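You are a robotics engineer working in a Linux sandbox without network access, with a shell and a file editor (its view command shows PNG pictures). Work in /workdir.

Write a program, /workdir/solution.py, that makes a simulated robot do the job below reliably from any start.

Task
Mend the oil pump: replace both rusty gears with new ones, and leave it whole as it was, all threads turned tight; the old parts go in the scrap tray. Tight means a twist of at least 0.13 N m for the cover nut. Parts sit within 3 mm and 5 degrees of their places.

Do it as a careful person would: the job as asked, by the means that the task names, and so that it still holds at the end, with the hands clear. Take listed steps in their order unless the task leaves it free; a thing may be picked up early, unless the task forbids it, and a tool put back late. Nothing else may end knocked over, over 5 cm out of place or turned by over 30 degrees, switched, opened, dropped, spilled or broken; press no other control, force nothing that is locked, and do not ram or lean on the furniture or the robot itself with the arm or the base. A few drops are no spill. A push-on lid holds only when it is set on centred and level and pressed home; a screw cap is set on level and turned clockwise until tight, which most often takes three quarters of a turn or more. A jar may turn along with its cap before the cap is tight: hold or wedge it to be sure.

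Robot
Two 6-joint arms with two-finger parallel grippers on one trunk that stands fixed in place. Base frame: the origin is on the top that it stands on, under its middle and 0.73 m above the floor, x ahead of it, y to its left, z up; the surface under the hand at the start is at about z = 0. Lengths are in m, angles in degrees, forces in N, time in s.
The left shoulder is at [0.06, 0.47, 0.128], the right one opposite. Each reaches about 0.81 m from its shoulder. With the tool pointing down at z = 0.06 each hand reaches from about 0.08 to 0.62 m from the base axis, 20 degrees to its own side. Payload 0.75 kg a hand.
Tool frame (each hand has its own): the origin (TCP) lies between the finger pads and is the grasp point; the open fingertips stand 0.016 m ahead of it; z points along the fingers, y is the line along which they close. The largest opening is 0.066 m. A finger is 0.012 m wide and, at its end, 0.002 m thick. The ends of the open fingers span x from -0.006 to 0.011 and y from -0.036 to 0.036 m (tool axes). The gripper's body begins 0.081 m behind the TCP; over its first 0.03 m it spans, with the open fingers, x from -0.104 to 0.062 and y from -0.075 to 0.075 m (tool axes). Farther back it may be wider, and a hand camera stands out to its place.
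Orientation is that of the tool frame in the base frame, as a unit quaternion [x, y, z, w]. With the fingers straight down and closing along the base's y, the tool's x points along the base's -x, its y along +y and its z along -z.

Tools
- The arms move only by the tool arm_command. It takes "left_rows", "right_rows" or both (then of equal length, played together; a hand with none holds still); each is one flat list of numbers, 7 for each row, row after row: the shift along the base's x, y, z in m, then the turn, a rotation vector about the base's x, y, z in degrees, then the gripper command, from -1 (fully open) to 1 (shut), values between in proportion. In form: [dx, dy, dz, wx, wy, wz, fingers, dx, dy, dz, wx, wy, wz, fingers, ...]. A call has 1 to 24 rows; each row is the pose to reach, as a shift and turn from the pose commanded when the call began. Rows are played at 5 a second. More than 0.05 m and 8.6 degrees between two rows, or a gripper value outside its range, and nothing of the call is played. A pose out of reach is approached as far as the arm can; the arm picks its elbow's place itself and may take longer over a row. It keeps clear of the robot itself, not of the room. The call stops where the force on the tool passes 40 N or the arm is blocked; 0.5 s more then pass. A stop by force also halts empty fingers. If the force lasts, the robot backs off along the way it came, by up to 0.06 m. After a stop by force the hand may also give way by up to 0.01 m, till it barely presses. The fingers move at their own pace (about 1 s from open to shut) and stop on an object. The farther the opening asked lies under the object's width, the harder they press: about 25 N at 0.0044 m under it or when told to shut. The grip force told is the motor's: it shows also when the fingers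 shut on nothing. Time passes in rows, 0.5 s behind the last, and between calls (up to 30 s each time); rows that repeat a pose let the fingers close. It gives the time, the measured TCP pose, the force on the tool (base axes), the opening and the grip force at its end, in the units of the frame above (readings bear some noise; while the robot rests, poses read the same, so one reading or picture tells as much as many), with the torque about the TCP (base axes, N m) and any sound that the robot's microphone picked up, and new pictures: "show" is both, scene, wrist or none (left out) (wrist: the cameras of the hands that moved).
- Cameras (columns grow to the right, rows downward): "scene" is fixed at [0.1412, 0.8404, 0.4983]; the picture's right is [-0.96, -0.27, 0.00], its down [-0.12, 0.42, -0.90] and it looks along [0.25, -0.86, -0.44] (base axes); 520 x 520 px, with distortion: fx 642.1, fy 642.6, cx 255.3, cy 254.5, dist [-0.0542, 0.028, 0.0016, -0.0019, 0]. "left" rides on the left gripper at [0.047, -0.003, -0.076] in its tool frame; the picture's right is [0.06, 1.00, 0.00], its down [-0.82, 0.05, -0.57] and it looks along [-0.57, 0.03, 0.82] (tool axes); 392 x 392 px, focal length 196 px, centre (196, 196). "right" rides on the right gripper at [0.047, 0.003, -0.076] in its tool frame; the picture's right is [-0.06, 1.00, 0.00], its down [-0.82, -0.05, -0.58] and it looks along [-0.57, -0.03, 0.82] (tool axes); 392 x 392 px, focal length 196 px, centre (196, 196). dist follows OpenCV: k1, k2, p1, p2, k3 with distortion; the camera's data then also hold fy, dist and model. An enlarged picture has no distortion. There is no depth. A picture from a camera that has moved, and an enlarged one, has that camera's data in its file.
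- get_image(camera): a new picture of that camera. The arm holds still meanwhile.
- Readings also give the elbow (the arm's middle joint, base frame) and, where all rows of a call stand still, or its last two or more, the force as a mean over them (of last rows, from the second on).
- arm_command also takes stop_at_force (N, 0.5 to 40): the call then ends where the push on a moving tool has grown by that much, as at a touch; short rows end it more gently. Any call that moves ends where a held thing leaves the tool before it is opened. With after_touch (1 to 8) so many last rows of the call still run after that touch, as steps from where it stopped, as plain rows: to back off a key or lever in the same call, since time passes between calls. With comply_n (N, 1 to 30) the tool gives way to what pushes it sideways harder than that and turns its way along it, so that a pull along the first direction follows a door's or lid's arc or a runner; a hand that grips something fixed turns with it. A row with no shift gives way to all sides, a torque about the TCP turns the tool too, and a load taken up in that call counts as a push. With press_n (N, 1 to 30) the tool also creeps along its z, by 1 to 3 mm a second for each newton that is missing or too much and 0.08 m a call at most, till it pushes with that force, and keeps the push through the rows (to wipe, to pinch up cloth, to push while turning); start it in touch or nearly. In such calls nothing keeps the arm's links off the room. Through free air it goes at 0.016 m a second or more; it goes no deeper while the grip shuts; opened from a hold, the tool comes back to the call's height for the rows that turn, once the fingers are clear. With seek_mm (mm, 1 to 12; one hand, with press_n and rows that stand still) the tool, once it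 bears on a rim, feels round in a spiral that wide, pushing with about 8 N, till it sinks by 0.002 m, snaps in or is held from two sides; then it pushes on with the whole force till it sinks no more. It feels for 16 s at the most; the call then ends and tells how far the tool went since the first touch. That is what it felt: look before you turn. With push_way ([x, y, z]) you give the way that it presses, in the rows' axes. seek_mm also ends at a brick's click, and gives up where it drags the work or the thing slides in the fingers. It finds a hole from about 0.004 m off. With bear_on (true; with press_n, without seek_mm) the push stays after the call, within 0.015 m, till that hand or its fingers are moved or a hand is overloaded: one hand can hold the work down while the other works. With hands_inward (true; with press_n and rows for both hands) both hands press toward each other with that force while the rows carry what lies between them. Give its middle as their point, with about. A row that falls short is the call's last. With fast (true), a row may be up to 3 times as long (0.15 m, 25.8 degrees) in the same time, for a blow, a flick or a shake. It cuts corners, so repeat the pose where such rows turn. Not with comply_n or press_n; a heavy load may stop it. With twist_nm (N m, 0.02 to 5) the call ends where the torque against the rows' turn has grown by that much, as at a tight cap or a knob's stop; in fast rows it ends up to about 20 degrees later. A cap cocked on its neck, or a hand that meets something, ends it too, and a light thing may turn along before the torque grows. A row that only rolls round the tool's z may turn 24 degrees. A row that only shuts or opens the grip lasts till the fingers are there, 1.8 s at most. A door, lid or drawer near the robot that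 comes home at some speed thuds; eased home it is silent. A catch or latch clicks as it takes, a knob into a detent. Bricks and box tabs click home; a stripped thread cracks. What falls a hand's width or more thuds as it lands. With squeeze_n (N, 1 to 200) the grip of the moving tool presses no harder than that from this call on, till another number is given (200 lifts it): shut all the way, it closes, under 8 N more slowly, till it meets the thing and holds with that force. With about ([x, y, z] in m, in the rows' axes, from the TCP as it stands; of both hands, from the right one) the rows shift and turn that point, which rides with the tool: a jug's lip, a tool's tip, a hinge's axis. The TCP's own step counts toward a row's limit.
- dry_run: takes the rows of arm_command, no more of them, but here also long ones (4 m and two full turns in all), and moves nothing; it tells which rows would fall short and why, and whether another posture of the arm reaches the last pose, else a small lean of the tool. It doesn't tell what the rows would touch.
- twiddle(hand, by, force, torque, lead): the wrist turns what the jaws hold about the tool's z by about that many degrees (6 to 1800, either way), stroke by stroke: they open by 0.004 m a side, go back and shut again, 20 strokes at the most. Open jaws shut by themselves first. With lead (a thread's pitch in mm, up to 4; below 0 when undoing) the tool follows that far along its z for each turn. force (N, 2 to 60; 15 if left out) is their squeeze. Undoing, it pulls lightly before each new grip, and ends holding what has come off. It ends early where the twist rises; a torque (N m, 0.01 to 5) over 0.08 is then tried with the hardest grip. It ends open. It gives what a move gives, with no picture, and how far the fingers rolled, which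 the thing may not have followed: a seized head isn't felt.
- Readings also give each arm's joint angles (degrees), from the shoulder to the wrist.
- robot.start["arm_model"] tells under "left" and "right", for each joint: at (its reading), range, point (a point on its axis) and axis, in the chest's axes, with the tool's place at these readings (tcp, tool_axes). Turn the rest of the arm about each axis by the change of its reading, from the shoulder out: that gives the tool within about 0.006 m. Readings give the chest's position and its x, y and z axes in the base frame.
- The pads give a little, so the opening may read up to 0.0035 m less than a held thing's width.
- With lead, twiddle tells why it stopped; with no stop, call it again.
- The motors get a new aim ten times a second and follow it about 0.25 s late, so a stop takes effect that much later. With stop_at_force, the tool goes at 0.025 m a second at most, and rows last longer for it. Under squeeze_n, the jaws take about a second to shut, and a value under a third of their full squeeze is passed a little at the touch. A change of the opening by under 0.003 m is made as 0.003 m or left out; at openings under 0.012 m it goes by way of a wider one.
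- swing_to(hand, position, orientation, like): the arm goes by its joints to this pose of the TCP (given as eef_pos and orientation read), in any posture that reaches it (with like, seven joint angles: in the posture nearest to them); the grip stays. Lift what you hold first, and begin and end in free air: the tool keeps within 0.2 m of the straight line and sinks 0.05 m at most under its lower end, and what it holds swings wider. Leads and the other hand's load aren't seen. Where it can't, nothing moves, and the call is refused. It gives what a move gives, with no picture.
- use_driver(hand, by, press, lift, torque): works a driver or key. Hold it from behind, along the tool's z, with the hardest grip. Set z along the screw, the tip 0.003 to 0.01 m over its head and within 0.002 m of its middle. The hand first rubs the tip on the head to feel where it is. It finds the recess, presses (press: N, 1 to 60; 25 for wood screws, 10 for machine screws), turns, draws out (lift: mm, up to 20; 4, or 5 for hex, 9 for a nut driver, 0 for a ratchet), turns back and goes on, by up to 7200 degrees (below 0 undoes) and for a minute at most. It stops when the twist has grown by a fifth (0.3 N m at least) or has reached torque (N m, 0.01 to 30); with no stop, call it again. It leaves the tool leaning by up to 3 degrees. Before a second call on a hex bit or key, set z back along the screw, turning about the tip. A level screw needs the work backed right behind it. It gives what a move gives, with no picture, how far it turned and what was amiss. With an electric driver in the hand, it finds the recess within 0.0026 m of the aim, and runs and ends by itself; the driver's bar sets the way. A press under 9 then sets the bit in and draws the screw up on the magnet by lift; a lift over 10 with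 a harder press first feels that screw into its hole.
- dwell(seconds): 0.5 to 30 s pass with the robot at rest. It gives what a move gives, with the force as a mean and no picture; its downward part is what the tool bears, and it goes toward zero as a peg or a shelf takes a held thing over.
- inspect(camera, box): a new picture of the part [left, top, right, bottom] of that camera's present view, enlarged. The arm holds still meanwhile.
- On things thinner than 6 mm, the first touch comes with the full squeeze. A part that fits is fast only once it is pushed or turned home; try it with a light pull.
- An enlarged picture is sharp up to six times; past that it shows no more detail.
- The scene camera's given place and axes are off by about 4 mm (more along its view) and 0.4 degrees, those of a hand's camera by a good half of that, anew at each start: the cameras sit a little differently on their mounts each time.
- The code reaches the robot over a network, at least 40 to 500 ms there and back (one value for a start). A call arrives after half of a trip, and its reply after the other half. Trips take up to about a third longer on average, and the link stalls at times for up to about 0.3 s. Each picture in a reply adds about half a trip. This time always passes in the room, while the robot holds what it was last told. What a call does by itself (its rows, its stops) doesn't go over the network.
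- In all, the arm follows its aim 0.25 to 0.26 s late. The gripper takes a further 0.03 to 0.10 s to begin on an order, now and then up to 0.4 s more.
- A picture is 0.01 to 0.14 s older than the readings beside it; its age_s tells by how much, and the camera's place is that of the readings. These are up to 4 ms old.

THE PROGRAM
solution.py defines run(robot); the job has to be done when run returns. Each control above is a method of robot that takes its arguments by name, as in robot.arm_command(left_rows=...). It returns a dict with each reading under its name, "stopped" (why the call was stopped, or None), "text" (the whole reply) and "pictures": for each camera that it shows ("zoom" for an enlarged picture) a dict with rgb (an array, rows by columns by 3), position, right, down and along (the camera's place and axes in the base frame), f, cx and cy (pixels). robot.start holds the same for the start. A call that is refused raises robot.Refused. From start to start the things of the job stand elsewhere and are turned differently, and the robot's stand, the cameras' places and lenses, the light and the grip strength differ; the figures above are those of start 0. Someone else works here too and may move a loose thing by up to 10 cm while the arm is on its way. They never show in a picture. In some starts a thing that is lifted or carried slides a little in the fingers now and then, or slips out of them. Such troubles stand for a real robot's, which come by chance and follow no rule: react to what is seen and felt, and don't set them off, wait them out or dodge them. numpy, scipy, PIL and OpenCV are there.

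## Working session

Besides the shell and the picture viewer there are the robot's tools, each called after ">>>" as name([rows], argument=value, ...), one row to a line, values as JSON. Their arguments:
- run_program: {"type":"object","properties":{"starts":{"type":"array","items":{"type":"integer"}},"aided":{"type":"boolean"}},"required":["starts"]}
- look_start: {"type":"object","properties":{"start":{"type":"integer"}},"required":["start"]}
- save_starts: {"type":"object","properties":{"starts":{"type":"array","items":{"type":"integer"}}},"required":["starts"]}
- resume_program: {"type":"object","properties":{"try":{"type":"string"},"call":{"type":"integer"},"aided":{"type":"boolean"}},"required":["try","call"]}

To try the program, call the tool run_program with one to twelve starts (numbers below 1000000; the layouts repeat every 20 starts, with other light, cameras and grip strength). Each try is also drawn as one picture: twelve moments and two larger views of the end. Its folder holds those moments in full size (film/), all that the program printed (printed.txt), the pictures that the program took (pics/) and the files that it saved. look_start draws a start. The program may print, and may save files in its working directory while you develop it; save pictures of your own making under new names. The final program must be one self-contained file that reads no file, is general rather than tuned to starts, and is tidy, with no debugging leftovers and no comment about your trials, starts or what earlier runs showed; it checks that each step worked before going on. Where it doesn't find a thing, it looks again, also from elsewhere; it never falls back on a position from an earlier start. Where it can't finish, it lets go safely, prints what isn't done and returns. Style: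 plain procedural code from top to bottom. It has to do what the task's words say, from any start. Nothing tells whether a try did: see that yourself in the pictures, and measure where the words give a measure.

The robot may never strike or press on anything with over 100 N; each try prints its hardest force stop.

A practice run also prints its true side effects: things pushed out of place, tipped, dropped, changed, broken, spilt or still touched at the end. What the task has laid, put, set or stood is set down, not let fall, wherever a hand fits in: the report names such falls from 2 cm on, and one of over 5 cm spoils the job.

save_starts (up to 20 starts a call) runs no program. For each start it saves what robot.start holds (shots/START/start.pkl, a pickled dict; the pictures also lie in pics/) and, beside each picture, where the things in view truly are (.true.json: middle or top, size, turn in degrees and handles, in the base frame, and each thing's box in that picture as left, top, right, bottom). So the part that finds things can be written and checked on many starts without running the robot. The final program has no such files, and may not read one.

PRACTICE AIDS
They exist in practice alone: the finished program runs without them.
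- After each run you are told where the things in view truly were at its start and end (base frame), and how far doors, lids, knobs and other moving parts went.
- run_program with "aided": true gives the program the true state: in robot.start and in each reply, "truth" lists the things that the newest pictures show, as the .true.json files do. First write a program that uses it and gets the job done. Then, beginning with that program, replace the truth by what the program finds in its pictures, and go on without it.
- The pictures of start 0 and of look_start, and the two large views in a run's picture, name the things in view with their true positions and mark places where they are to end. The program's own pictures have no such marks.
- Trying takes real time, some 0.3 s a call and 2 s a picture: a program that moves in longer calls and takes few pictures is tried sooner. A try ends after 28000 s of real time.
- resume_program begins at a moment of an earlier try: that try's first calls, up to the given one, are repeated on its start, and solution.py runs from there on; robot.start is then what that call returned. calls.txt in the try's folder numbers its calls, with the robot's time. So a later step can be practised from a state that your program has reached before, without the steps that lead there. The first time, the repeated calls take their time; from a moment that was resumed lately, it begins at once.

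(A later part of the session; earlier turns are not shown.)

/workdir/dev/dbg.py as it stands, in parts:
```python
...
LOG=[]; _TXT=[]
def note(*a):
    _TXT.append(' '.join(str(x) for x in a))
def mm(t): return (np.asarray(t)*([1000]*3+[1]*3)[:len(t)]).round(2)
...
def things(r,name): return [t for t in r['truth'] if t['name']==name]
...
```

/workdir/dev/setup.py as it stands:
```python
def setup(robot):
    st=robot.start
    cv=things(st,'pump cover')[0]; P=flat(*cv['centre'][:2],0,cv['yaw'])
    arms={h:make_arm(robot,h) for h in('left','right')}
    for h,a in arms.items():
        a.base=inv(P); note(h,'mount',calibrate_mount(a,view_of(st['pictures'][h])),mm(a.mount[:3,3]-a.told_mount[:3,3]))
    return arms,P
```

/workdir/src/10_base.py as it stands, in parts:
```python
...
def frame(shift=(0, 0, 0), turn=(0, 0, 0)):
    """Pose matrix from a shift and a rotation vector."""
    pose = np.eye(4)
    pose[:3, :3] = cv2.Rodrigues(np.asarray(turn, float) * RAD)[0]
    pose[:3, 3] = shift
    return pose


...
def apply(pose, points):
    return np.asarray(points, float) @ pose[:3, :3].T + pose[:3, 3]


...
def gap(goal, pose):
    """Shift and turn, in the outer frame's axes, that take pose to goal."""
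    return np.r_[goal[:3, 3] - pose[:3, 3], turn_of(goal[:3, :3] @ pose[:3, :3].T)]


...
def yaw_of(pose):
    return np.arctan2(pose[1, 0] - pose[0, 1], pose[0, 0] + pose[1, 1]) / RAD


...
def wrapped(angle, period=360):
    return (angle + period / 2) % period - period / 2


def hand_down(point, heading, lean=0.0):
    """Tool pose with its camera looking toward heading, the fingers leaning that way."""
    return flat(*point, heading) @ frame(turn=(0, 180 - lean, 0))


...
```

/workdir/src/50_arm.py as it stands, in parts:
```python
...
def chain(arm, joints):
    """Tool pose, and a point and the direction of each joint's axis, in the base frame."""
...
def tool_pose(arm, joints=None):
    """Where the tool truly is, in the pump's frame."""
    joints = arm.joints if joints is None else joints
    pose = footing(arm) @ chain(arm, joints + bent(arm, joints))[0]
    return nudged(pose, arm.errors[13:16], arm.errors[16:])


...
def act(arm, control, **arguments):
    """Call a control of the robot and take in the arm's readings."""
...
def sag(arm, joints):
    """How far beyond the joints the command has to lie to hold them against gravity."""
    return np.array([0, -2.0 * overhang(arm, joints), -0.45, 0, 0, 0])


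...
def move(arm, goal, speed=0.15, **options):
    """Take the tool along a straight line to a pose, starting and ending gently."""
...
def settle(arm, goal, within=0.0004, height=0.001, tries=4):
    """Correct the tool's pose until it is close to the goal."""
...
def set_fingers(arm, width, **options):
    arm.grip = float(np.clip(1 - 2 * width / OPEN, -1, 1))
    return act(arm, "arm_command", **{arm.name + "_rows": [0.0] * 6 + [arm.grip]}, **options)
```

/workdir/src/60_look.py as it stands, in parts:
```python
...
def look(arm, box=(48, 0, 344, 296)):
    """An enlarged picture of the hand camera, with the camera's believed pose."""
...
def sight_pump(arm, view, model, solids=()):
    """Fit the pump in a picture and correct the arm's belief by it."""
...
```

```bash
cd /workdir && cat src/40_fit.py src/50_arm.py src/60_look.py
```

```text
# ---------------------------------------------------------------- fitting models to pictures

def view_of(picture):
    return SimpleNamespace(
        image=cv2.GaussianBlur(picture["rgb"].astype(np.float32), (0, 0), 0.6),
        told=from_axes(picture["position"], [picture["right"], picture["down"], picture["along"]]),
        focal=picture["f"], centre=np.array([picture["cx"], picture["cy"]]) - 0.5)


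def project(view, points):
    return points[..., :2] / np.maximum(points[..., 2:], 1e-3) * view.focal + view.centre


def sample(image, pixels):
    pixels = pixels.astype(np.float32)
    return cv2.remap(image, pixels[..., 0], pixels[..., 1], cv2.INTER_LINEAR,
                     borderMode=cv2.BORDER_REPLICATE)


def in_picture(view, pixels):
    return ((pixels > 2) & (pixels < len(view.image) - 3)).all(-1)


def blueness(image):
    return (image[..., 2] - image[..., 0]) / (image[..., 2] + image[..., 0] + 20)


def edge_pixels(view, edges, pose):
    """Pixels and unit normals of edge samples; pose is that of their frame in the camera's."""
    points = apply(pose, edges[:, :3])
    pixels = project(view, points)
    along = project(view, points + 1e-4 * edges[:, 3:6] @ pose[:3, :3].T) - pixels
    along /= norm(along, axis=1)[:, None] + 1e-12
    return pixels, np.c_[along[:, 1], -along[:, 0]]


def edges_nearby(view, edges, pose, reach):
    """For each sample its normal, and the place and weight of picture edges along it."""
    pixels, normals = edge_pixels(view, edges, pose)
    steps = np.arange(-reach - 1, reach + 1.01, 0.5)
    grid = pixels[:, None] + steps[None, :, None] * normals[:, None]
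    sideways = (normals[:, ::-1] * [-1, 1])[:, None]
    profile = sum(sample(view.image, grid + k * sideways) for k in (-1.5, -0.5, 0.5, 1.5)) / 4
    change = profile[:, 2:] - profile[:, :-2]
    light = change.mean(2)
    colour = norm(change - light[..., None], axis=2)
    plain = np.hypot(light, 1.5 * colour) / (profile[:, 1:-1].mean(2) + 25)
    blue = blueness(profile)
    strength = np.where(edges[:, 6:] == BLUE, 2 * np.abs(blue[:, 2:] - blue[:, :-2]), plain)
    before, here, after = strength[:, :-2], strength[:, 1:-1], strength[:, 2:]
    peaks = np.where((here > before) & (here >= after) & (here > 0.02), here, 0)
    places = steps[2:-2] + 0.25 * (before - after) / np.minimum(before - 2 * here + after, -1e-9)
    best = np.argsort(-peaks, axis=1)[:, :5]
    places = np.take_along_axis(np.where(peaks > 0, places, 0), best, 1)
    peaks = np.take_along_axis(peaks, best, 1)
    weights = peaks ** 2 / (peaks ** 2 + 0.06 ** 2) * np.sqrt(peaks / (peaks[:, :1] + 1e-9))
    return normals, (normals * pixels).sum(1)[:, None] + places, weights


def visible(view, model, pose, solids):
    """The model's edge samples that the picture can show; solids are in the camera's frame."""
    edges = model(inv(pose)[:3, 3])
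    points = apply(pose, edges[:, :3])
    shown = in_picture(view, project(view, points)) & (points[:, 2] > 0.02)
    return edges[shown & ~hidden(points, np.zeros(3), solids)]


def fit_model(view, model, expected, doubt, solids=(), start=None, widths=(3, 2, 1.4, 1, 0.7)):
    """Pose of a model in the camera's frame, from its edges and an expected pose.

    Gives the pose, its covariance about the model's own axes and the share of edges found.
    """
    pose = expected if start is None else start
    trust = inv(doubt)
    for width in widths:
        edges = visible(view, model, pose, solids)
        if len(edges) < 12:
            return expected, doubt, 0.0
        normals, places, weights = edges_nearby(view, edges, pose, int(3 * width + 1))
        for _ in range(3):
            points = apply(pose, edges[:, :3])
            misses = places - (normals * project(view, points)).sum(1)[:, None]
            votes = weights * np.exp(-0.5 * (misses / width) ** 2)
            total = votes.sum(1)
            miss = (votes * misses).sum(1) / (total + 1e-12)
            found = total / (total + 0.15)
            slope = np.c_[normals, -(normals * points[:, :2]).sum(1) / points[:, 2]]
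            slope = slope * view.focal / points[:, 2:] @ pose[:3, :3]
            slope = np.c_[slope, np.cross(edges[:, :3], slope) * RAD]
            weighted = slope.T * found / max(1.0, 0.5 * width ** 2)
            covariance = inv(weighted @ slope + trust)
            step = covariance @ (weighted @ miss - trust @ twist_of(inv(expected) @ pose))
            pose = pose @ frame(step[:3], step[3:])
    return pose, covariance, found.mean()


def edge_tensor(view, blur):
    """Squared gradients (xx, xy, yy) of light and colour, fit for scoring edge directions."""
    image = np.log(cv2.GaussianBlur(view.image, (0, 0), blur) + 25)
    light = image.mean(2, keepdims=True)
    image = np.dstack([light, 1.5 * (image - light)])
    dx, dy = (cv2.Sobel(image, cv2.CV_32F, *order) * blur / 8 for order in ((1, 0), (0, 1)))
    tensor = np.dstack([(dx * dx).sum(2), (dx * dy).sum(2), (dy * dy).sum(2)])
    return tensor / (tensor[..., :1] + tensor[..., 2:] + 0.025 ** 2)


def best_match(view, model, poses, shifts, solids=(), blur=1.3):
    """The pose, among poses each moved by shifts (camera axes), that lies best on the edges."""
    tensor = edge_tensor(view, blur)
    best, best_score = poses[0], -np.inf
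    for pose in poses:
        edges = visible(view, model, pose, solids)
        if len(edges) < 12:
            continue
        _, normals = edge_pixels(view, edges, pose)
        pixels = project(view, apply(pose, edges[:, :3])[None] + shifts[:, None])
        x, y = normals.T
        across = np.c_[x * x - 0.5 * y * y, 3 * x * y, y * y - 0.5 * x * x]
        scores = ((sample(tensor, pixels) * across).sum(2) * in_picture(view, pixels)).mean(1)
        if scores.max() > best_score:
            best, best_score = nudged(pose, shifts[scores.argmax()]), scores.max()
    return best, best_score


def lattice(spans, step):
    """Points of a grid about the origin that reaches spans along x, y and z."""
    axes = [np.arange(-int(span / step), int(span / step) + 1) * step for span in spans]
    return np.stack(np.meshgrid(*axes), -1).reshape(-1, 3)


# ---------------------------------------------------------------- the arms
# What an arm believes is a vector of errors: its base (6), its joints' zeros (6), the
# bending of its shoulder (1), and what is left over at the place where it now is (6).

LEFT_OVER = spread(0.001, 0.2)
FIRST_DOUBT = np.diag(np.r_[0.012, 0.012, 0.003, 0.5, 0.5, 3.0,
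                            1.0, 1.0, 1.5, 2.5, 2.5, 2.5, 1.0, np.sqrt(np.diag(LEFT_OVER))] ** 2)


def make_arm(robot, name):
    model = robot.start["arm_model"][name]
    chest = np.array(robot.start["chest position"])
    axes = np.array(model["axis"])[TURNING_JOINTS]
    arm = SimpleNamespace(
        robot=robot, name=name, base=np.eye(4),
        zero=np.array(model["at"])[TURNING_JOINTS], limits=np.array(model["range"])[TURNING_JOINTS],
        pivots=np.array(model["point"])[TURNING_JOINTS] + chest,
        axes=axes / norm(axes, axis=1)[:, None],
        home=from_axes(model["tcp"] + chest, model["tool_axes"]),
        errors=np.zeros(19), doubt=FIRST_DOUBT.copy(), slack=np.zeros(6),
        width=robot.start[name + "_grip_width"], grip=-1.0, load=None)
    arm.joints = arm.zero.copy()
    arm.told_mount = inv(arm.home) @ view_of(robot.start["pictures"][name]).told
    arm.mount = arm.told_mount
    return arm


def chain(arm, joints):
    """Tool pose, and a point and the direction of each joint's axis, in the base frame."""
    pose, pivots, axes = np.eye(4), [], []
    for pivot, axis, angle in zip(arm.pivots, arm.axes, joints - arm.zero):
        pivots.append(pose[:3, :3] @ pivot + pose[:3, 3])
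        axes.append(pose[:3, :3] @ axis)
        link = frame(turn=axis * angle)
        link[:3, 3] = pivot - link[:3, :3] @ pivot
        pose = pose @ link
    return pose @ arm.home, np.array(pivots), np.array(axes)


def joints_at(arm, goal, guess):
    """Joint angles near guess that give a pose in the base frame, or None."""
    joints = np.array(guess, float)
    for _ in range(25):
        pose, pivots, axes = chain(arm, joints)
        slopes = np.vstack([np.cross(axes, pose[:3, 3] - pivots).T * RAD, axes.T])
        step = np.linalg.lstsq(slopes, gap(goal, pose), rcond=1e-8)[0]
        joints += step * min(1, 25 / (np.abs(step).max() + 1e-12))
        if np.abs(step).max() < 0.01:
            return joints
    return None


def overhang(arm, joints):
    """How far elbow and wrist stand out from the shoulder, as weighed by gravity."""
    pivots = chain(arm, joints)[1]
    out = np.cross(pivots[2:5] - pivots[1], (0, 0, -1)) @ chain(arm, joints)[2][1]
    return 0.3 * out[0] + out[2]


def bent(arm, joints):
    """What the links' angles differ from the motors' angles by."""
    return arm.errors[6:12] + np.eye(6)[1] * (2 + arm.errors[12]) * (overhang(arm, joints) - 0.45)


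def footing(arm):
    return frame(arm.errors[:3], arm.errors[3:6]) @ arm.base


def tool_pose(arm, joints=None):
    """Where the tool truly is, in the pump's frame."""
    joints = arm.joints if joints is None else joints
    pose = footing(arm) @ chain(arm, joints + bent(arm, joints))[0]
    return nudged(pose, arm.errors[13:16], arm.errors[16:])


def readings_for(arm, goal, guess=None):
    """The joint readings at which the tool truly has a pose, or None."""
    goal = inv(footing(arm)) @ nudged(goal, -arm.errors[13:16], -arm.errors[16:])
    if guess is None:
        out = goal[:2, 3] - arm.pivots[0, :2]
        bearing = np.arctan2(out[1], out[0]) / RAD
        heading = np.arctan2(goal[1, 1], goal[0, 1]) / RAD - 90
        way = arm.axes[0, 2]
        guess = [way * bearing, 10, 90, 0, 80, way * wrapped(bearing - heading)]
    links = joints_at(arm, goal, guess)
    return None if links is None else links - bent(arm, links)


def take_reading(arm, pose, guess):
    """Follow the arm to a pose that its motors tell, forgetting what held only at the old place."""
    joints = joints_at(arm, pose, guess)
    joints = np.array(guess) if joints is None else joints
    change = gap(pose, chain(arm, arm.joints)[0])
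    keep = np.exp(-norm(change[:3]) / 0.15 - norm(change[3:]) / 200)
    arm.errors[13:] *= keep
    arm.doubt[13:] *= keep
    arm.doubt[:, 13:] *= keep
    arm.doubt[13:, 13:] += LEFT_OVER * (1 - keep ** 2 + 0.02)
    arm.joints = joints


def act(arm, control, **arguments):
    """Call a control of the robot and take in the arm's readings."""
    reply = getattr(arm.robot, control)(**arguments)
    pose = frame(reply[arm.name + "_eef_pos"])
    pose[:3, :3] = Rotation.from_quat(reply[arm.name + "_orientation"]).as_matrix()
    take_reading(arm, pose, np.array(reply[arm.name + "_joint angles"])[TURNING_JOINTS])
    arm.width = reply[arm.name + "_grip_width"]
    return reply


def error_slopes(arm):
    """How the hand moves, as a twist about the pump's origin, with each of the arm's errors."""
    _, pivots, axes = chain(arm, arm.joints + bent(arm, arm.joints))
    pivots, axes = apply(footing(arm), pivots), axes @ footing(arm)[:3, :3].T
    by_joint = np.vstack([np.cross(pivots, axes).T * RAD, axes.T])
    by_place = np.eye(6)
    by_place[:3, 3:] = np.cross(tool_pose(arm)[:3, 3], np.eye(3)).T * RAD
    return np.c_[np.eye(6), by_joint, by_joint[:, 1] * (overhang(arm, arm.joints) - 0.45), by_place]


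def correct_belief(arm, seen, covariance):
    """Take in a tool pose that a fit gave, with the arm's own belief as its expectation."""
    slopes = error_slopes(arm)
    before = slopes @ arm.doubt @ slopes.T
    gain = arm.doubt @ slopes.T @ inv(before)
    for _ in range(3):
        arm.errors += gain @ twist_of(seen @ inv(tool_pose(arm)))
    arm.doubt -= gain @ (before - covariance) @ gain.T


def sag(arm, joints):
    """How far beyond the joints the command has to lie to hold them against gravity."""
    return np.array([0, -2.0 * overhang(arm, joints), -0.45, 0, 0, 0])


def play(arm, path, **options):
    """Lead the joints along a path, with the command ahead of them by their friction."""
    origin = chain(arm, arm.joints + sag(arm, arm.joints) + arm.slack)[0]
    first, anchor, slack, rows = arm.joints, arm.joints.copy(), arm.slack.copy(), []
    for joints in path:
        going = np.abs(joints - anchor) > 0.04
        slack[going] = (np.sign(joints - anchor) * FRICTION)[going]
        anchor[going] = joints[going]
        rows += [*gap(chain(arm, joints + sag(arm, joints) + slack)[0], origin), arm.grip]
    reply = act(arm, "arm_command", **{arm.name + "_rows": [float(v) for v in rows]}, **options)
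    behind = path[-1] - arm.joints
    sliding = (arm.joints - first) * np.sign(slack) > 0.25
    arm.slack = np.where(sliding & (np.abs(slack) == FRICTION), slack,
                         np.clip(slack + behind, -FRICTION, FRICTION))
    if reply["stopped"]:
        arm.slack = np.zeros(6)
    return reply


def move(arm, goal, speed=0.15, **options):
    """Take the tool along a straight line to a pose, starting and ending gently."""
    start, here = arm.joints, tool_pose(arm)
    end = readings_for(arm, goal)
    if end is None:
        raise Stuck(f"the {arm.name} arm cannot reach a place where it is needed")
    turn = max(norm(gap(goal, here)[3:]), abs(end[5] - start[5] - end[0] + start[0]))
    count = int(np.ceil(max(norm(goal[:3, 3] - here[:3, 3]) / (0.2 * speed), turn / 6.5) * 1.2)) + 1
    pace = np.minimum(np.minimum(np.arange(count) + 1, count - np.arange(count) - 0.5), 2.5)
    path = []
    for share in np.cumsum(pace) / pace.sum():
        between = start + share * (end - start)
        pose = tool_pose(arm, between)
        pose[:3, 3] = here[:3, 3] + share * (goal[:3, 3] - here[:3, 3])
        joints = readings_for(arm, pose, between)
        path.append(between if joints is None else joints)
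    for part in np.array_split(path, int(np.ceil(count / 24))):
        reply = play(arm, part, **options)
        if reply["stopped"]:
            break
    return reply


def settle(arm, goal, within=0.0004, height=0.001, tries=4):
    """Correct the tool's pose until it is close to the goal."""
    for _ in range(tries):
        miss = gap(goal, tool_pose(arm))
        if norm(miss[:2]) < within and abs(miss[2]) < height and norm(miss[3:]) < 0.6:
            return True
        move(arm, goal, speed=0.05)
    return False


def set_fingers(arm, width, **options):
    arm.grip = float(np.clip(1 - 2 * width / OPEN, -1, 1))
    return act(arm, "arm_command", **{arm.name + "_rows": [0.0] * 6 + [arm.grip]}, **options)


# ---------------------------------------------------------------- looking

def look(arm, box=(48, 0, 344, 296)):
    """An enlarged picture of the hand camera, with the camera's believed pose."""
    view = view_of(arm.robot.inspect(camera=arm.name, box=[int(v) for v in box])["pictures"]["zoom"])
    take_reading(arm, view.told @ inv(arm.told_mount), arm.joints)
    view.pose = tool_pose(arm) @ arm.mount
    view.fingers = placed(finger_solids(arm.width), inv(arm.mount))
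    return view


def calibrate_mount(arm, view):
    """Find how the camera sits on the hand from where it sees the fingers."""
    edges = finger_edges(arm.width)
    expected = inv(arm.told_mount)
    start, _ = best_match(view, lambda eye: edges, [expected], lattice([0.008] * 3, 0.0008))
    pose, _, found = fit_model(view, lambda eye: edges, expected, spread(0.01, 0.02), start=start,
                               widths=(2, 1.4, 1, 0.7))
    if found > 0.6:
        arm.mount = inv(pose)
    return found


def sight_pump(arm, view, model, solids=()):
    """Fit the pump in a picture and correct the arm's belief by it."""
    slopes = error_slopes(arm)
    doubt = slopes @ arm.doubt @ slopes.T
    expected = inv(view.pose)
    solids = view.fingers + placed(solids, expected)
    start = None
    if doubt[0, 0] + doubt[1, 1] > 0.003 ** 2:
        poses = [expected @ flat(0, 0, z, yaw) for z in (-0.01, 0, 0.01) for yaw in (-5, -2.5, 0, 2.5, 5)]
        start, _ = best_match(view, model, poses, lattice([0.03, 0.03, 0], 0.002) @ expected[:3, :3].T, solids, 2.5)
    pose, covariance, found = fit_model(view, model, expected, doubt, solids, start, (4, 3, 2, 1.4, 1, 0.7))
    if found > 0.55:
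        correct_belief(arm, inv(pose) @ inv(arm.mount), covariance)
        view.pose = tool_pose(arm) @ arm.mount
    return found
```

```bash
cd /workdir && cat dev/mk.sh dev/dbg.py dev/setup.py dev/mont.py; ls dev/e*.py
```

```text
#!/bin/bash
cd /workdir; cat src/*.py dev/dbg.py "$@" > solution.py; python3 -c "import ast;ast.parse(open('solution.py').read())"; date

# ================= development only
import pickle as _pk
np.set_printoptions(precision=2, suppress=True, linewidth=200)
LOG=[]; _TXT=[]
def note(*a):
    _TXT.append(' '.join(str(x) for x in a))
def mm(t): return (np.asarray(t)*([1000]*3+[1]*3)[:len(t)]).round(2)
class Spy:
    def __init__(s,robot): s.r=robot; s.start=robot.start; s.Refused=robot.Refused; s.n=0; s.t=0; LOG.append(('start',{},robot.start))
    def __getattr__(s,name):
        def f(**kw):
            r=getattr(s.r,name)(**kw); LOG.append((name,kw,r)); s.t=r.get('time_s',s.t)
            if r.get('stopped'): note('#',len(LOG)-1,'STOPPED',r['stopped'])
            for l in r['text'].split('\n'):
                if ':' in l and (l.split(':')[0] in r) and ('_' in l.split(':')[0] or l.startswith(('chest','left joints','right joints'))): continue
                if name!='inspect' and l.strip(): note('#',len(LOG)-1,name,l)
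            return r
        return f
def dump():
    _pk.dump(LOG,open('log.pkl','wb')); open('notes.txt','w').write('\n'.join(_TXT)+'\n')
def things(r,name): return [t for t in r['truth'] if t['name']==name]
def run(robot):
    import traceback
    try: experiment(Spy(robot))
    except Exception: note(traceback.format_exc()); print(traceback.format_exc()[-600:])
    dump()
def setup(robot):
    st=robot.start
    cv=things(st,'pump cover')[0]; P=flat(*cv['centre'][:2],0,cv['yaw'])
    arms={h:make_arm(robot,h) for h in('left','right')}
    for h,a in arms.items():
        a.base=inv(P); note(h,'mount',calibrate_mount(a,view_of(st['pictures'][h])),mm(a.mount[:3,3]-a.told_mount[:3,3]))
    return arms,P
import cv2,sys,numpy as np
def mont(ims,cols,size=None,labels=None):
    out=[]
    for i,im in enumerate(ims):
        if size: im=cv2.resize(im,(size,size),interpolation=cv2.INTER_AREA if size<im.shape[0] else cv2.INTER_CUBIC)
        else: im=im.copy()
        if labels: cv2.putText(im,str(labels[i]),(3,14),0,0.5,(0,255,255),1)
        out.append(im)
    while len(out)%cols: out.append(np.zeros_like(out[0]))
    return np.vstack([np.hstack(out[i:i+cols]) for i in range(0,len(out),cols)])
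if __name__=='__main__':
    cols=int(sys.argv[1]);size=int(sys.argv[2]);fs=sys.argv[3:]
    cv2.imwrite('/workdir/tmp/a.png',mont([cv2.imread(f) for f in fs],cols,size,[f.split('/')[-1][:-4] for f in fs]))
def plot(series,w=700,h=170,title=''):
    im=np.full((h,w,3),255,np.uint8)
    xs=np.concatenate([np.asarray(s[0],float) for s in series]);ys=np.concatenate([np.asarray(s[1],float) for s in series])
    x0,x1,y0,y1=xs.min(),xs.max()+1e-9,ys.min(),ys.max()+1e-9
    f=lambda x,y:(int(45+(x-x0)/(x1-x0)*(w-55)),int(h-14-(y-y0)/(y1-y0)*(h-24)))
    for y in np.linspace(y0,y1,5): cv2.line(im,f(x0,y),f(x1,y),(225,225,225));cv2.putText(im,f'{y:.2f}',(0,f(x0,y)[1]+4),0,.38,(0,0,0))
    for x in np.linspace(x0,x1,6): cv2.putText(im,f'{x:.2f}',(f(x,y0)[0]-25,h-2),0,.35,(0,0,0))
    if y0<0<y1: cv2.line(im,f(x0,0),f(x1,0),(150,150,150))
    for (x,y,ln),col in zip(series,[(200,0,0),(0,0,220),(0,150,0),(0,140,200),(150,0,150),(0,0,0)]):
        pts=[f(a,b) for a,b in zip(x,y)]
        for p in pts: cv2.circle(im,p,2,col,-1)
        if ln: cv2.polylines(im,[np.array(pts)],False,col)
    cv2.putText(im,title,(60,12),0,.45,(0,0,0))
    return im
dev/e1.py
dev/e2.py
dev/e3.py
dev/e4.py
dev/e5.py
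```

```bash
cd /workdir && cat dev/e4.py dev/e5.py; ls runs runs/006_start3 runs/006_start3/pics; cat runs/006_start3/notes.txt; cat runs/006_start3/calls.txt | head -40
```

```text
def setup(robot):
    st=robot.start
    cv=things(st,'pump cover')[0]; P=flat(*cv['centre'][:2],0,cv['yaw'])
    arms={h:make_arm(robot,h) for h in('left','right')}
    for h,a in arms.items():
        a.base=inv(P); note(h,'mount',calibrate_mount(a,view_of(st['pictures'][h])),mm(a.mount[:3,3]-a.told_mount[:3,3]))
    return arms,P
def heading_for(arm,p):
    o=np.array(p[:2])-apply(footing(arm),arm.pivots[0])[:2]; return np.arctan2(o[1],o[0])/RAD
def experiment(robot):
    arms,P=setup(robot); L,R=arms['left'],arms['right']
    move(L,hand_down((-.35,0,.22),45))
    a=R
    def sp():
        v=look(a); T=tool_pose(a); f=sight_pump(a,v,closed_edges); note('#',len(LOG)-1,'pump',round(f,2),mm(gap(tool_pose(a),T))); return v
    def mv(G,**k):
        move(a,G,**k); note('#',len(LOG)-1,'t',robot.t,'miss',mm(gap(G,tool_pose(a))),'dq',readings_for(a,G)-a.joints,'s',a.slack/FRICTION)
    mv(hand_down((.12,-.02,.2),170)); sp()
    mv(hand_down((.049,0,.13),150)); sp()
    g=[t for t in things(robot.start,'bright gear')][0]; gp=apply(inv(P),g['centre'])
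    for lean,z in((0,.085),(30,.075)):
        mv(hand_down((gp[0],gp[1],.14),heading_for(a,gp),lean))
        G=hand_down((gp[0],gp[1],z),heading_for(a,gp),lean); mv(G); 
        uv=project(look(a,(0,0,392,392)),apply(inv(tool_pose(a)@a.mount),gp)); look(a,(*(uv-55),*(uv+55)))
    mv(hand_down((gp[0],gp[1],.14),heading_for(a,gp)))
    mv(hand_down((.049,0,.13),180)); sp()
    G=hand_down((.049,0,.103),180)
    for i in range(3): mv(G,speed=.05)
    sp(); set_fingers(a,.03)
    for i in range(2): mv(G,speed=.05)
    G=hand_down((.049,0,.0855),180)
    for i in range(3): mv(G,speed=.05)
    sp()
    for i in range(2): mv(G,speed=.05)
    for k in range(8):
        r=act(a,'twiddle',hand='right',by=-360,lead=-1.5,force=25); note('t',robot.t,mm(gap(G,tool_pose(a))),a.width,a.joints)
        r=robot.inspect(camera='right',box=[130,100,262,232]); note([(t['centre'],t['yaw']) for t in things(r,'cover nut')])
        if a.width<.02: break
    robot.inspect(camera='scene',box=[190,280,320,410])
def experiment(robot):
    arms,P=setup(robot); L,R=arms['left'],arms['right']
    move(L,hand_down((-.35,0,.22),45))
    a=R; move(a,hand_down((.049,0,.14),150))
    c0=a.joints+sag(a,a.joints)+a.slack; c=np.zeros(6); rec=[]
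    sg=np.array([1,1,-1,1,1,1])
    def go(path,tagname):
        nonlocal c
        o=chain(a,c0+c)[0]; rows=[]
        for p in path: rows+=[*gap(chain(a,c0+p)[0],o),-1]
        r=act(a,'arm_command',right_rows=[float(x) for x in rows]); c=np.array(path[-1])
        rec.append((tagname,np.array(path),a.joints-c0,np.array(r['right_joint angles'])[TURNING_JOINTS]-c0,r['right_contact_force'],r['right_moment']))
    u=FRICTION*sg*np.array([1.5,1,1,1.5,1.3,1.3])
    for d,n in((1,16),(-1,26),(1,26)):
        for i in range(n): go([c+d*u*.15],'stair')
    for n in (1,3,6):
        for amp in (1.5,2,2.5,3,4):
            for d in(-1,1):
                go([c+d*u*amp*(i+1)/n for i in range(n)],f'rev{n}')
                go([c],'hold')
    for k in range(6):
        t=c+0.1*u
        go([t-4*u*f for f in(.3,.7,1,1,.75,.5,.25,.1,0)],'again')
    for k in range(6):
        t=c+0.1*u
        go([t+u*f for f in(2,2,-1.7,-1.7,1.4,1.4,-1.2,-1.2,1,1,-.8,-.8,.6,.6,0)],'dither')
    _pk.dump(rec,open('rec.pkl','wb'))
runs:
002_start3
003_start3
004_start14
004_start15
005_start0
005_start15
005_start18
005_start4
006_start3
007_start3
007_start8

runs/006_start3:
calls.txt
film
film.png
log.pkl
notes.txt
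pics
printed.txt
solution.py

runs/006_start3/pics:
000_left.json
000_left.png
000_right.json
000_right.png
000_scene.json
000_scene.png
004_zoom.json
004_zoom.png
006_zoom.json
006_zoom.png
010_zoom.json
010_zoom.png
011_zoom.json
011_zoom.png
015_zoom.json
015_zoom.png
016_zoom.json
016_zoom.png
019_zoom.json
019_zoom.png
024_zoom.json
024_zoom.png
032_zoom.json
032_zoom.png
038_zoom.json
038_zoom.png
039_zoom.json
039_zoom.png
left mount 0.8230045854535769 [1.46 1.48 0.33]
right mount 0.8576011002103461 [-1.27 -1.09  0.89]
# 2 t 6.8 miss [-0.03 -1.15  1.4  -0.2   0.37 -0.02] dq [-0.01 -0.27  0.07  0.32 -0.07 -0.01] s [ 1. -1.  1. -1. -1. -1.]
# 3 pump 0.8 [ 5.26  3.68  0.62 -0.33 -1.79  3.35]
# 4 t 9.6 miss [ 1.37  1.58 -1.26 -0.1  -0.48  0.08] dq [-0.23  0.22 -0.09 -0.06  0.35 -0.29] s [ 1.  1. -1.  1. -1.  1.]
# 5 pump 0.77 [ 0.31  3.08  0.51  0.14  0.15 -0.1 ]
# 6 t 11.9 miss [0.71 0.31 1.16 0.14 0.21 0.28] dq [-0.05 -0.31  0.15 -0.07 -0.08 -0.31] s [ 0.69 -1.    1.    0.65 -1.   -1.  ]
# 7 t 13.3 miss [-0.65  0.97  0.79  0.06 -0.02 -0.28] dq [-0.08  0.09 -0.28 -0.07  0.19  0.24] s [ 0.12  1.    1.   -1.   -1.   -1.  ]
# 10 t 15.8 miss [ 0.61 -0.38 -0.83  0.03  0.26  0.33] dq [-0.13 -0.17  0.43  0.46 -0.5  -0.74] s [-0.89 -1.    1.   -1.   -1.    1.  ]
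# 11 t 17.3 miss [-1.12  1.14  1.09  0.23  0.36 -0.32] dq [ 0.03 -0.02 -0.07 -0.68 -0.32  0.89] s [-0.73  1.    1.    1.   -1.   -1.  ]
# 14 t 19.7 miss [ 2.16 -0.78 -1.43 -0.47 -0.84  0.11] dq [-0.09  0.26 -0.03  0.17  0.72 -0.26] s [ 0.31  1.   -1.   -1.    1.    1.  ]
# 15 t 21.4 miss [-0.83 -0.53 -1.08 -0.02 -0.08  0.11] dq [ 0.11  0.21 -0.1  -0.01 -0.03  0.  ] s [-0.17  1.   -1.    0.94  1.   -1.  ]
# 16 pump 0.79 [-0.04  0.17  0.21  0.01  0.05  0.07]
# 17 t 23.3 miss [ 1.24  1.27  1.15  0.05  0.13 -0.3 ] dq [-0.21 -0.29  0.22 -0.   -0.06  0.09] s [ 1.    1.    1.    0.92 -1.    1.  ]
# 18 t 24.4 miss [-0.1  -0.49  1.64  0.3   0.06  0.26] dq [ 0.19 -0.2  -0.01 -0.28  0.07  0.01] s [-1.   -1.    0.97 -0.94 -0.7   1.  ]
# 19 t 25.4 miss [-1.5   1.41  0.59  0.36  0.47  0.02] dq [-0.02 -0.05 -0.05 -0.19 -0.46  0.02] s [ 0.81 -1.    0.87 -1.    1.    1.  ]
# 20 pump 0.78 [ 0.1   0.02 -0.05 -0.02  0.04  0.02]
# 22 t 28.2 miss [ 3.11 -0.47 -1.61 -0.3  -0.82  0.01] dq [-0.08  0.08  0.19  0.01  0.59 -0.09] s [ 0.2   1.   -1.   -0.97 -1.    0.57]
# 23 t 29.2 miss [-2.79  0.51  2.13 -0.02  0.49 -0.24] dq [-0.03  0.09 -0.57  0.2   0.02  0.15] s [-1.    1.    1.    0.34  1.   -0.23]
# 24 t 30.5 miss [ 1.25 -0.83 -1.67 -0.09  0.09  0.  ] dq [-0.   -0.18  0.63  0.12 -0.5  -0.05] s [-1.   1.   1.   1.  -1.   0.8]
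# 25 t 31.6 miss [ 0.04  0.63  1.41  0.16  0.02 -0.  ] dq [-0.01 -0.11 -0.12 -0.16  0.15  0.05] s [-1.   -1.    1.    1.   -1.   -0.75]
# 26 t 32.6 miss [ 0.29 -1.17 -1.18 -0.33  0.   -0.16] dq [-0.01  0.03  0.2   0.33 -0.12  0.03] s [-1.   -0.95 -1.   -1.    1.    1.  ]
# 27 pump 0.79 [ 0.56 -0.18 -0.05  0.    0.01  0.01]
# 28 t 33.9 miss [ 2.42  1.51 -1.36  0.02 -0.64  0.23] dq [-0.19  0.15  0.05 -0.25  0.4  -0.34] s [-0.45  1.   -0.92  1.   -1.    1.  ]
# 29 t 35.0 miss [-3.18  1.24  1.6   0.31  0.5  -0.42] dq [ 0.04  0.14 -0.54 -0.13 -0.17  0.51] s [-0.68  1.    1.   -1.    1.   -1.  ]
# 30 STOPPED the arm has no room for the strokes
# 30 twiddle fingers rolled: -193.0
# 30 twiddle strokes: 6
# 30 twiddle stopped: the arm has no room for the strokes
t 89.6 [  -0.15    0.4     0.5     2.11   -0.34 -141.81] 0.0162 [  62.24   20.35   89.99    0.58   69.56 -158.4 ]
[([0.281, 0.013, 0.072], -98.0), ([0.267, -0.084, 0.072], 12.0)]
1 3.1 s arm_command
2 6.8 s arm_command
3 7.1 s inspect
4 9.6 s arm_command
5 9.7 s inspect
6 11.9 s arm_command
7 13.3 s arm_command
8 13.5 s inspect
9 13.7 s inspect
10 15.8 s arm_command
11 17.3 s arm_command
12 17.4 s inspect
13 17.6 s inspect
14 19.7 s arm_command
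15 21.4 s arm_command
16 21.5 s inspect
17 23.3 s arm_command
18 24.4 s arm_command
19 25.4 s arm_command
20 25.6 s inspect
21 27.1 s arm_command
22 28.2 s arm_command
23 29.2 s arm_command
24 30.5 s arm_command
25 31.6 s arm_command
26 32.6 s arm_command
27 32.8 s inspect
28 33.9 s arm_command
29 35.0 s arm_command
30 89.6 s twiddle
31 89.8 s inspect
32 90.0 s inspect
```

View /workdir/start0/pics/000_scene.png

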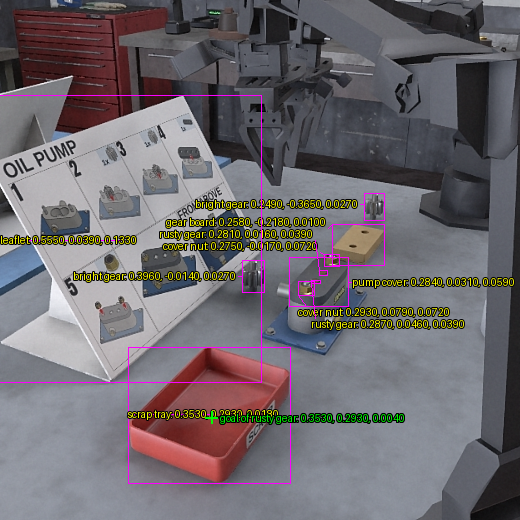

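```bash
cd /workdir && cat dev/k5.py dev/k6.py; python3 - <<'E'
import pickle,numpy as np
np.set_printoptions(precision=2,suppress=True,linewidth=200)
rec=pickle.load(open('runs/007_start3/rec.pkl','rb'))
for r in rec[14:62]:
    print(r[0],r[1][-1],r[2]-rec[0][2],np.array(r[4]))
E
```

```text
import pickle,numpy as np,cv2,glob,sys
from mont import *
rec=pickle.load(open(sys.argv[1],'rb'))
c=np.array([r[1][-1] for r in rec]);q=np.array([r[2] for r in rec]);q2=np.array([r[3] for r in rec]);t=np.arange(len(c))
q=(q+q2+(q-q2).mean(0))/2; q+=(c-q)[16:68].mean(0)
cv2.imwrite('/workdir/tmp/a.png',np.vstack([plot([(t,c[:,j],1),(t,q[:,j],1),(t,c[:,j]-q[:,j],1)],1500,230) for j in range(6)]))
import pickle,numpy as np,cv2,glob,sys
from mont import *
np.set_printoptions(precision=2,suppress=True,linewidth=200)
rec=pickle.load(open(sys.argv[1],'rb'))
c=np.array([r[1][-1] for r in rec]);q=np.array([r[2] for r in rec]);q2=np.array([r[3] for r in rec]);t=np.arange(len(c))
q=(q+q2+(q-q2).mean(0))/2; q+=(c-q)[16:68].mean(0)
F=np.array([r[4] for r in rec]);M=np.array([r[5] for r in rec])
for i in range(14,68,1): print(i,(c-q)[i],np.diff(q,axis=0)[i-1],F[i],M[i])
stair [ 0.44  1.53 -1.12  0.51  0.67  0.58] [ 0.26  1.43 -0.46  0.55  0.34  0.35] [-3.7 -7.7 -1.2]
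stair [ 0.47  1.63 -1.2   0.54  0.72  0.62] [ 0.26  1.43 -0.46  0.55  0.34  0.35] [-3.9 -7.  -2.3]
stair [ 0.44  1.53 -1.12  0.51  0.67  0.58] [ 0.26  1.43 -0.46  0.55  0.34  0.35] [-3.9 -7.1 -1.2]
stair [ 0.41  1.43 -1.05  0.47  0.63  0.55] [ 0.26  1.43 -0.46  0.55  0.34  0.35] [-3.3 -7.9 -1.9]
stair [ 0.38  1.33 -0.97  0.44  0.58  0.51] [ 0.27  1.48 -0.59  0.52  0.59  0.37] [-2.7 -6.5 -0.5]
stair [ 0.35  1.22 -0.9   0.4   0.54  0.47] [ 0.27  1.48 -0.59  0.52  0.59  0.37] [-1.9 -4.1 -1.1]
stair [ 0.32  1.12 -0.82  0.37  0.49  0.43] [ 0.27  1.48 -0.59  0.52  0.59  0.37] [-2.1 -4.5 -0.1]
stair [ 0.29  1.02 -0.75  0.34  0.45  0.39] [ 0.24  1.48 -0.59  0.52  0.59  0.34] [-1.8 -1.7  0.8]
stair [ 0.26  0.92 -0.68  0.3   0.4   0.35] [ 0.2   1.52 -0.65  0.57  0.29  0.29] [0.7 2.6 0.8]
stair [ 0.23  0.82 -0.6   0.27  0.36  0.31] [ 0.2   1.52 -0.65  0.57  0.29  0.29] [2.4 4.2 1.5]
stair [ 0.2   0.71 -0.53  0.24  0.31  0.27] [ 0.21  1.51 -0.62  0.57  0.27  0.31] [2.9 5.1 2.2]
stair [ 0.18  0.61 -0.45  0.2   0.27  0.23] [ 0.21  1.49 -0.6   0.57  0.26  0.3 ] [4.  6.2 1. ]
stair [ 0.15  0.51 -0.38  0.17  0.22  0.2 ] [ 0.06  1.49 -0.54  0.57  0.2   0.3 ] [0.8 2.7 0.5]
stair [ 0.12  0.41 -0.3   0.13  0.18  0.16] [ 0.06  1.49 -0.54  0.57  0.2   0.3 ] [2.2 6.1 0.5]
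stair [ 0.09  0.31 -0.23  0.1   0.13  0.12] [ 0.06  1.49 -0.54  0.57  0.2   0.3 ] [3.1 5.  0.5]
stair [ 0.06  0.2  -0.15  0.07  0.09  0.08] [ 0.11  1.37 -0.39  0.08  0.1   0.2 ] [4.  7.7 0.8]
stair [ 0.03  0.1  -0.08  0.03  0.04  0.04] [ 0.06  1.45 -0.23  0.12  0.11  0.14] [5.2 8.7 0.4]
stair [ 0.  0. -0. -0.  0. -0.] [ 0.06  1.45 -0.23  0.12  0.11  0.14] [ 3.6  4.  -1.7]
stair [-0.03 -0.1   0.07 -0.03 -0.04 -0.04] [-0.01  1.46 -0.25  0.12  0.12  0.07] [ 3.1  5.8 -0.1]
stair [-0.06 -0.2   0.15 -0.07 -0.09 -0.08] [-0.01  1.46 -0.25  0.12  0.12  0.18] [ 4.7  8.7 -0.5]
stair [-0.09 -0.31  0.22 -0.1  -0.13 -0.12] [ 0.04  1.27  0.04 -0.12 -0.09 -0.08] [ 5.4 11.2  1.3]
stair [-0.12 -0.41  0.3  -0.14 -0.18 -0.16] [ 0.04  1.27  0.04 -0.12 -0.09 -0.08] [ 3.1  6.2 -0.7]
stair [-0.15 -0.51  0.37 -0.17 -0.22 -0.2 ] [ 0.04  1.27  0.04 -0.12 -0.09 -0.23] [ 4.6  6.8 -2.5]
stair [-0.18 -0.61  0.45 -0.2  -0.27 -0.23] [ 0.01  1.29 -0.01 -0.05  0.02 -0.28] [ 2.6  5.  -1.8]
stair [-0.2  -0.71  0.52 -0.24 -0.31 -0.27] [-0.14  1.18 -0.02  0.04  0.08 -0.45] [ 3.5  7.7 -1.8]
stair [-0.23 -0.82  0.6  -0.27 -0.36 -0.31] [-0.12  0.55  0.68 -0.11 -0.6  -0.25] [ 2.8  5.2 -1. ]
stair [-0.26 -0.92  0.67 -0.3  -0.4  -0.35] [-0.14  0.53  0.74 -0.07 -0.38 -0.27] [-0.3  1.  -3.4]
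stair [-0.29 -1.02  0.75 -0.34 -0.45 -0.39] [-0.24  0.54  0.73 -0.   -0.28 -0.38] [ 1.4  2.1 -3.2]
stair [-0.26 -0.92  0.67 -0.3  -0.4  -0.35] [-0.24  0.54  0.73 -0.   -0.28 -0.38] [ 0.9  1.6 -3.3]
stair [-0.23 -0.82  0.6  -0.27 -0.36 -0.31] [-0.24  0.54  0.73 -0.   -0.28 -0.38] [ 1.1  2.8 -1.9]
stair [-0.2  -0.71  0.52 -0.24 -0.31 -0.27] [-0.24  0.54  0.73 -0.   -0.28 -0.38] [ 0.5  1.2 -2.7]
stair [-0.18 -0.61  0.45 -0.2  -0.27 -0.23] [-0.24  0.54  0.73 -0.   -0.28 -0.38] [ 1.4  1.7 -2.8]
stair [-0.15 -0.51  0.37 -0.17 -0.22 -0.2 ] [-0.24  0.54  0.73 -0.   -0.28 -0.38] [ 1.5  3.4 -1.9]
stair [-0.12 -0.41  0.3  -0.14 -0.18 -0.16] [-0.22  0.54  0.72 -0.   -0.28 -0.37] [ 1.4  1.5 -1.5]
stair [-0.09 -0.31  0.22 -0.1  -0.13 -0.12] [-0.23  0.52  0.75  0.02 -0.45 -0.38] [ 1.8  2.9 -0.5]
stair [-0.06 -0.2   0.15 -0.07 -0.09 -0.08] [-0.18  0.52  0.59 -0.07 -0.22 -0.31] [-2.  -3.9 -3. ]
stair [-0.03 -0.1   0.07 -0.03 -0.04 -0.04] [-0.18  0.52  0.59 -0.07 -0.22 -0.31] [-0.6 -2.4 -2.8]
stair [ 0.  0. -0. -0.  0.  0.] [-0.01  0.56  0.62 -0.07 -0.28 -0.14] [-0.9 -2.2 -0.5]
stair [ 0.03  0.1  -0.08  0.03  0.04  0.04] [-0.01  0.56  0.62 -0.07 -0.28 -0.14] [-0.4 -1.7 -1.8]
stair [ 0.06  0.2  -0.15  0.07  0.09  0.08] [-0.01  0.56  0.62 -0.07 -0.28 -0.14] [-0.5 -0.4 -1.7]
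stair [ 0.09  0.31 -0.23  0.1   0.13  0.12] [-0.03  0.58  0.03 -0.04  0.12 -0.17] [-4.3 -8.6 -1.9]
stair [ 0.12  0.41 -0.3   0.13  0.18  0.16] [-0.03  0.58  0.03 -0.04  0.12 -0.17] [-0.8 -3.6 -0.8]
stair [ 0.15  0.51 -0.38  0.17  0.22  0.2 ] [ 0.07  0.57  0.05 -0.04  0.11 -0.23] [-2.1 -4.9 -0.8]
stair [ 0.18  0.61 -0.45  0.2   0.27  0.23] [ 0.07  0.57  0.05 -0.04  0.11 -0.23] [-3.6 -5.6 -0.1]
stair [ 0.2   0.71 -0.53  0.24  0.31  0.27] [ 0.07  0.91 -0.19  0.17  0.29  0.14] [-3.8 -7.5 -1.4]
stair [ 0.23  0.82 -0.6   0.27  0.36  0.31] [ 0.12  0.92 -0.2   0.17  0.29  0.08] [-3.1 -6.1 -0.2]
stair [ 0.26  0.92 -0.68  0.3   0.4   0.35] [ 0.12  0.92 -0.2   0.17  0.29  0.08] [-2.8 -6.3 -0.2]
stair [ 0.29  1.02 -0.75  0.34  0.45  0.39] [ 0.13  0.88 -0.14  0.2   0.11  0.09] [-2.3 -4.3  0.6]
```

```bash
cd /workdir && python3 - <<'E'
import pickle,numpy as np
np.set_printoptions(precision=2,suppress=True,linewidth=200)
for s in (3,8):
    rec=pickle.load(open(f'runs/007_start{s}/rec.pkl','rb'))
    d=[rec[i][2]-rec[i-1][2] for i in range(1,len(rec)) if rec[i][0]=='hold']
    f=[np.array(rec[i][4])-rec[i-1][4] for i in range(1,len(rec)) if rec[i][0]=='hold']
    print(np.abs(d).max(0),np.std(d,0),np.std(f,0),(np.abs(d).max(1)>.02).mean())
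    for i in range(68,88): print(rec[i][0],rec[i][1][-1]-rec[i][2],np.array(rec[i][4]),rec[i][5])
    break
E
```

```text
[0.04 0.11 0.24 0.26 0.16 0.3 ] [0.01 0.04 0.07 0.05 0.06 0.06] [0.75 1.42 0.86] 0.5
rev1 [-0.04 -1.39  0.3  -0.4  -0.32 -0.37] [3.3 7.3 0.6] [-0.11, 0.12, -0.01]
hold [-0.04 -1.39  0.3  -0.4  -0.32 -0.37] [2.8 6.3 1.4] [-0.12, 0.13, -0.01]
rev1 [ 0.22 -0.34 -0.56  0.    0.29 -0.03] [-0.3 -1.2  0.5] [-0.16, 0.03, 0.04]
hold [ 0.24 -0.39 -0.44  0.01  0.22 -0.01] [ 0.  -1.3  1.3] [-0.21, 0.05, 0.01]
rev1 [ 0.09 -1.63  0.19 -0.51 -0.21 -0.28] [5.2 9.  0.8] [-0.13, 0.14, -0.03]
hold [ 0.09 -1.59 -0.05 -0.24 -0.05  0.02] [ 4.1  7.2 -1. ] [-0.05, 0.05, -0.01]
rev1 [ 0.08 -0.25 -0.86  0.2   0.38  0.3 ] [-3.5 -6.2 -2.9] [0.12, -0.15, 0.06]
hold [ 0.06 -0.26 -0.84  0.2   0.36  0.28] [-4.  -6.4 -1.9] [0.11, -0.14, 0.02]
rev1 [-0.12 -1.72  0.07 -0.13 -0.17 -0.22] [ 5.2 10.5  0.5] [-0.09, 0.14, -0.05]
hold [-0.12 -1.72  0.07 -0.13 -0.17 -0.22] [ 4.3 10.1  0.1] [-0.11, 0.14, -0.02]
rev1 [ 0.02 -0.22 -0.71  0.28  0.12 -0.03] [-2.7 -7.7 -1.3] [0.1, -0.14, 0.02]
hold [ 0.02 -0.28 -0.6   0.21 -0.02 -0.12] [-2.6 -3.6 -0.5] [-0.18, 0.04, -0.01]
rev1 [-0.17 -1.81  0.16 -0.2  -0.16 -0.71] [4.6 9.6 0.9] [-0.06, 0.11, -0.01]
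hold [-0.17 -1.81  0.16 -0.2  -0.16 -0.71] [ 4.5 10.2  0.2] [-0.05, 0.1, 0.0]
rev1 [ 0.24  0.04 -1.05 -0.09  0.47  0.16] [-3.9 -8.1 -1.3] [0.05, -0.11, 0.05]
hold [ 0.22  0.03 -1.05 -0.09  0.49  0.15] [-4.1 -7.8 -1.2] [0.04, -0.11, -0.02]
rev1 [-0.14 -2.04  0.47 -0.18 -0.6  -0.28] [5.7 9.9 0.9] [-0.13, 0.17, -0.04]
hold [-0.11 -1.93  0.38 -0.21 -0.46 -0.25] [ 4.6 10.2  0.2] [-0.12, 0.17, -0.04]
rev1 [ 0.22 -0.18 -0.73 -0.16  0.27  0.15] [-4.2 -7.1 -1.8] [0.08, -0.13, 0.03]
hold [ 0.21 -0.2  -0.73 -0.16  0.3   0.15] [-4.6 -8.2 -2.2] [0.12, -0.13, 0.05]
```

```bash
cd /workdir
cat > dev/e6.py <<'E'
def roll(arm, angle, step=23.0, **options):
    axis = -chain(arm, arm.joints + sag(arm, arm.joints) + arm.slack)[0][:3, 2]
    count = int(np.ceil(abs(angle) / step))
    rows = [v for k in range(count) for v in (0, 0, 0, *(axis * angle * (k + 1) / count), arm.grip)]
    return act(arm, "arm_command", **{arm.name + "_rows": [float(v) for v in rows]}, **options)
def experiment(robot):
    arms,P=setup(robot); L,R=arms['left'],arms['right']
    move(L,hand_down((-.35,0,.22),45))
    a=R
    def sp():
        v=look(a); T=tool_pose(a); f=sight_pump(a,v,closed_edges); note('#',len(LOG)-1,'pump',round(f,2),mm(gap(tool_pose(a),T))); nut(); return v
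    def nut():
        for t in things(LOG[-1][2],'cover nut'):
            p=apply(inv(P),t['centre'])
            if p[0]>0: note('   nut',mm(p),round(wrapped(t['yaw']-yaw_of(P)),1),t.get('tilt'))
    def st(tag,r): note('#',len(LOG)-1,tag,'t',robot.t,mm(tool_pose(a)[:3,3]),'yaw',round(yaw_of(tool_pose(a)@frame(turn=(0,180,0))),1),'q6',round(a.joints[5],1),'w',a.width,r['right_grip_force'],r['right_contact_force'],r['right_moment'])
    def mv(G,**k):
        r=move(a,G,**k); st('mv',r)
    mv(hand_down((.12,-.02,.2),170)); sp()
    mv(hand_down((.049,0,.13),150)); sp()
    mv(hand_down((.049,0,.11),90)); sp(); set_fingers(a,.031)
    G=hand_down((.049,0,.0855),90)
    mv(G,speed=.05); settle(a,G,.001); sp()
    st('shut',set_fingers(a,0))
    for k in range(10): st('roll3',roll(a,3))
    st('roll',roll(a,150)); st('open',set_fingers(a,.031)); st('back',roll(a,-180)); sp()
    for k in range(9):
        z=[t['centre'][2] for t in things(LOG[-1][2],'cover nut') if apply(inv(P),t['centre'])[0]>0][0]
        G=hand_down((.049,0,z+.0137),90); settle(a,G,.0015,.0012)
        st('shut',set_fingers(a,0)); st('roll',roll(a,180)); st('open',set_fingers(a,.031)); st('back',roll(a,-180)); sp()
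E
dev/mk.sh dev/setup.py dev/e6.py
```

```text
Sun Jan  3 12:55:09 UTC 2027
```

>>> run_program(starts=[3], aided=true)

```text
start 3: the program ran to its end; ended at 125 s after 97 calls; force stops 0; side effects: none; picture: runs/008_start3/film.png
truly, at the start (base frame, m): bright gear middle [0.226, -0.163, 0.027], turned -169.0 degrees; bright gear middle [0.173, -0.262, 0.027], turned -69.0 degrees; pump cover middle [0.274, -0.036, 0.059], turned -98.0 degrees; cover nut middle [0.281, 0.013, 0.072], turned -98.0 degrees; cover nut middle [0.267, -0.084, 0.072], turned -98.0 degrees; rusty gear middle [0.276, -0.02, 0.039], turned -98.0 degrees; rusty gear middle [0.272, -0.051, 0.039], turned -80.0 degrees; w scrap top [0.331, 0.229, 0.004], turned -98.0 degrees; scrap tray middle [0.331, 0.229, 0.018], turned -98.0 degrees; leaflet middle [0.511, -0.043, 0.133], turned -89.0 degrees; gear board middle [0.259, -0.286, 0.01], turned -98.0 degrees
truly, at the end (base frame, m): bright gear middle [0.226, -0.163, 0.027], turned -169.0 degrees; bright gear middle [0.173, -0.262, 0.027], turned -69.0 degrees; pump cover middle [0.274, -0.036, 0.059], turned -98.0 degrees; cover nut middle [0.281, 0.013, 0.072], turned -98.0 degrees; cover nut middle [0.267, -0.084, 0.079], turned -98.0 degrees; rusty gear middle [0.276, -0.02, 0.039], turned -98.0 degrees; rusty gear middle [0.272, -0.051, 0.039], turned -80.0 degrees; w scrap top [0.331, 0.229, 0.004], turned -98.0 degrees; gear board middle [0.259, -0.286, 0.01], turned -98.0 degrees; scrap tray middle [0.331, 0.229, 0.018], turned -98.0 degrees; leaflet middle [0.511, -0.043, 0.133], turned -89.0 degrees
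```

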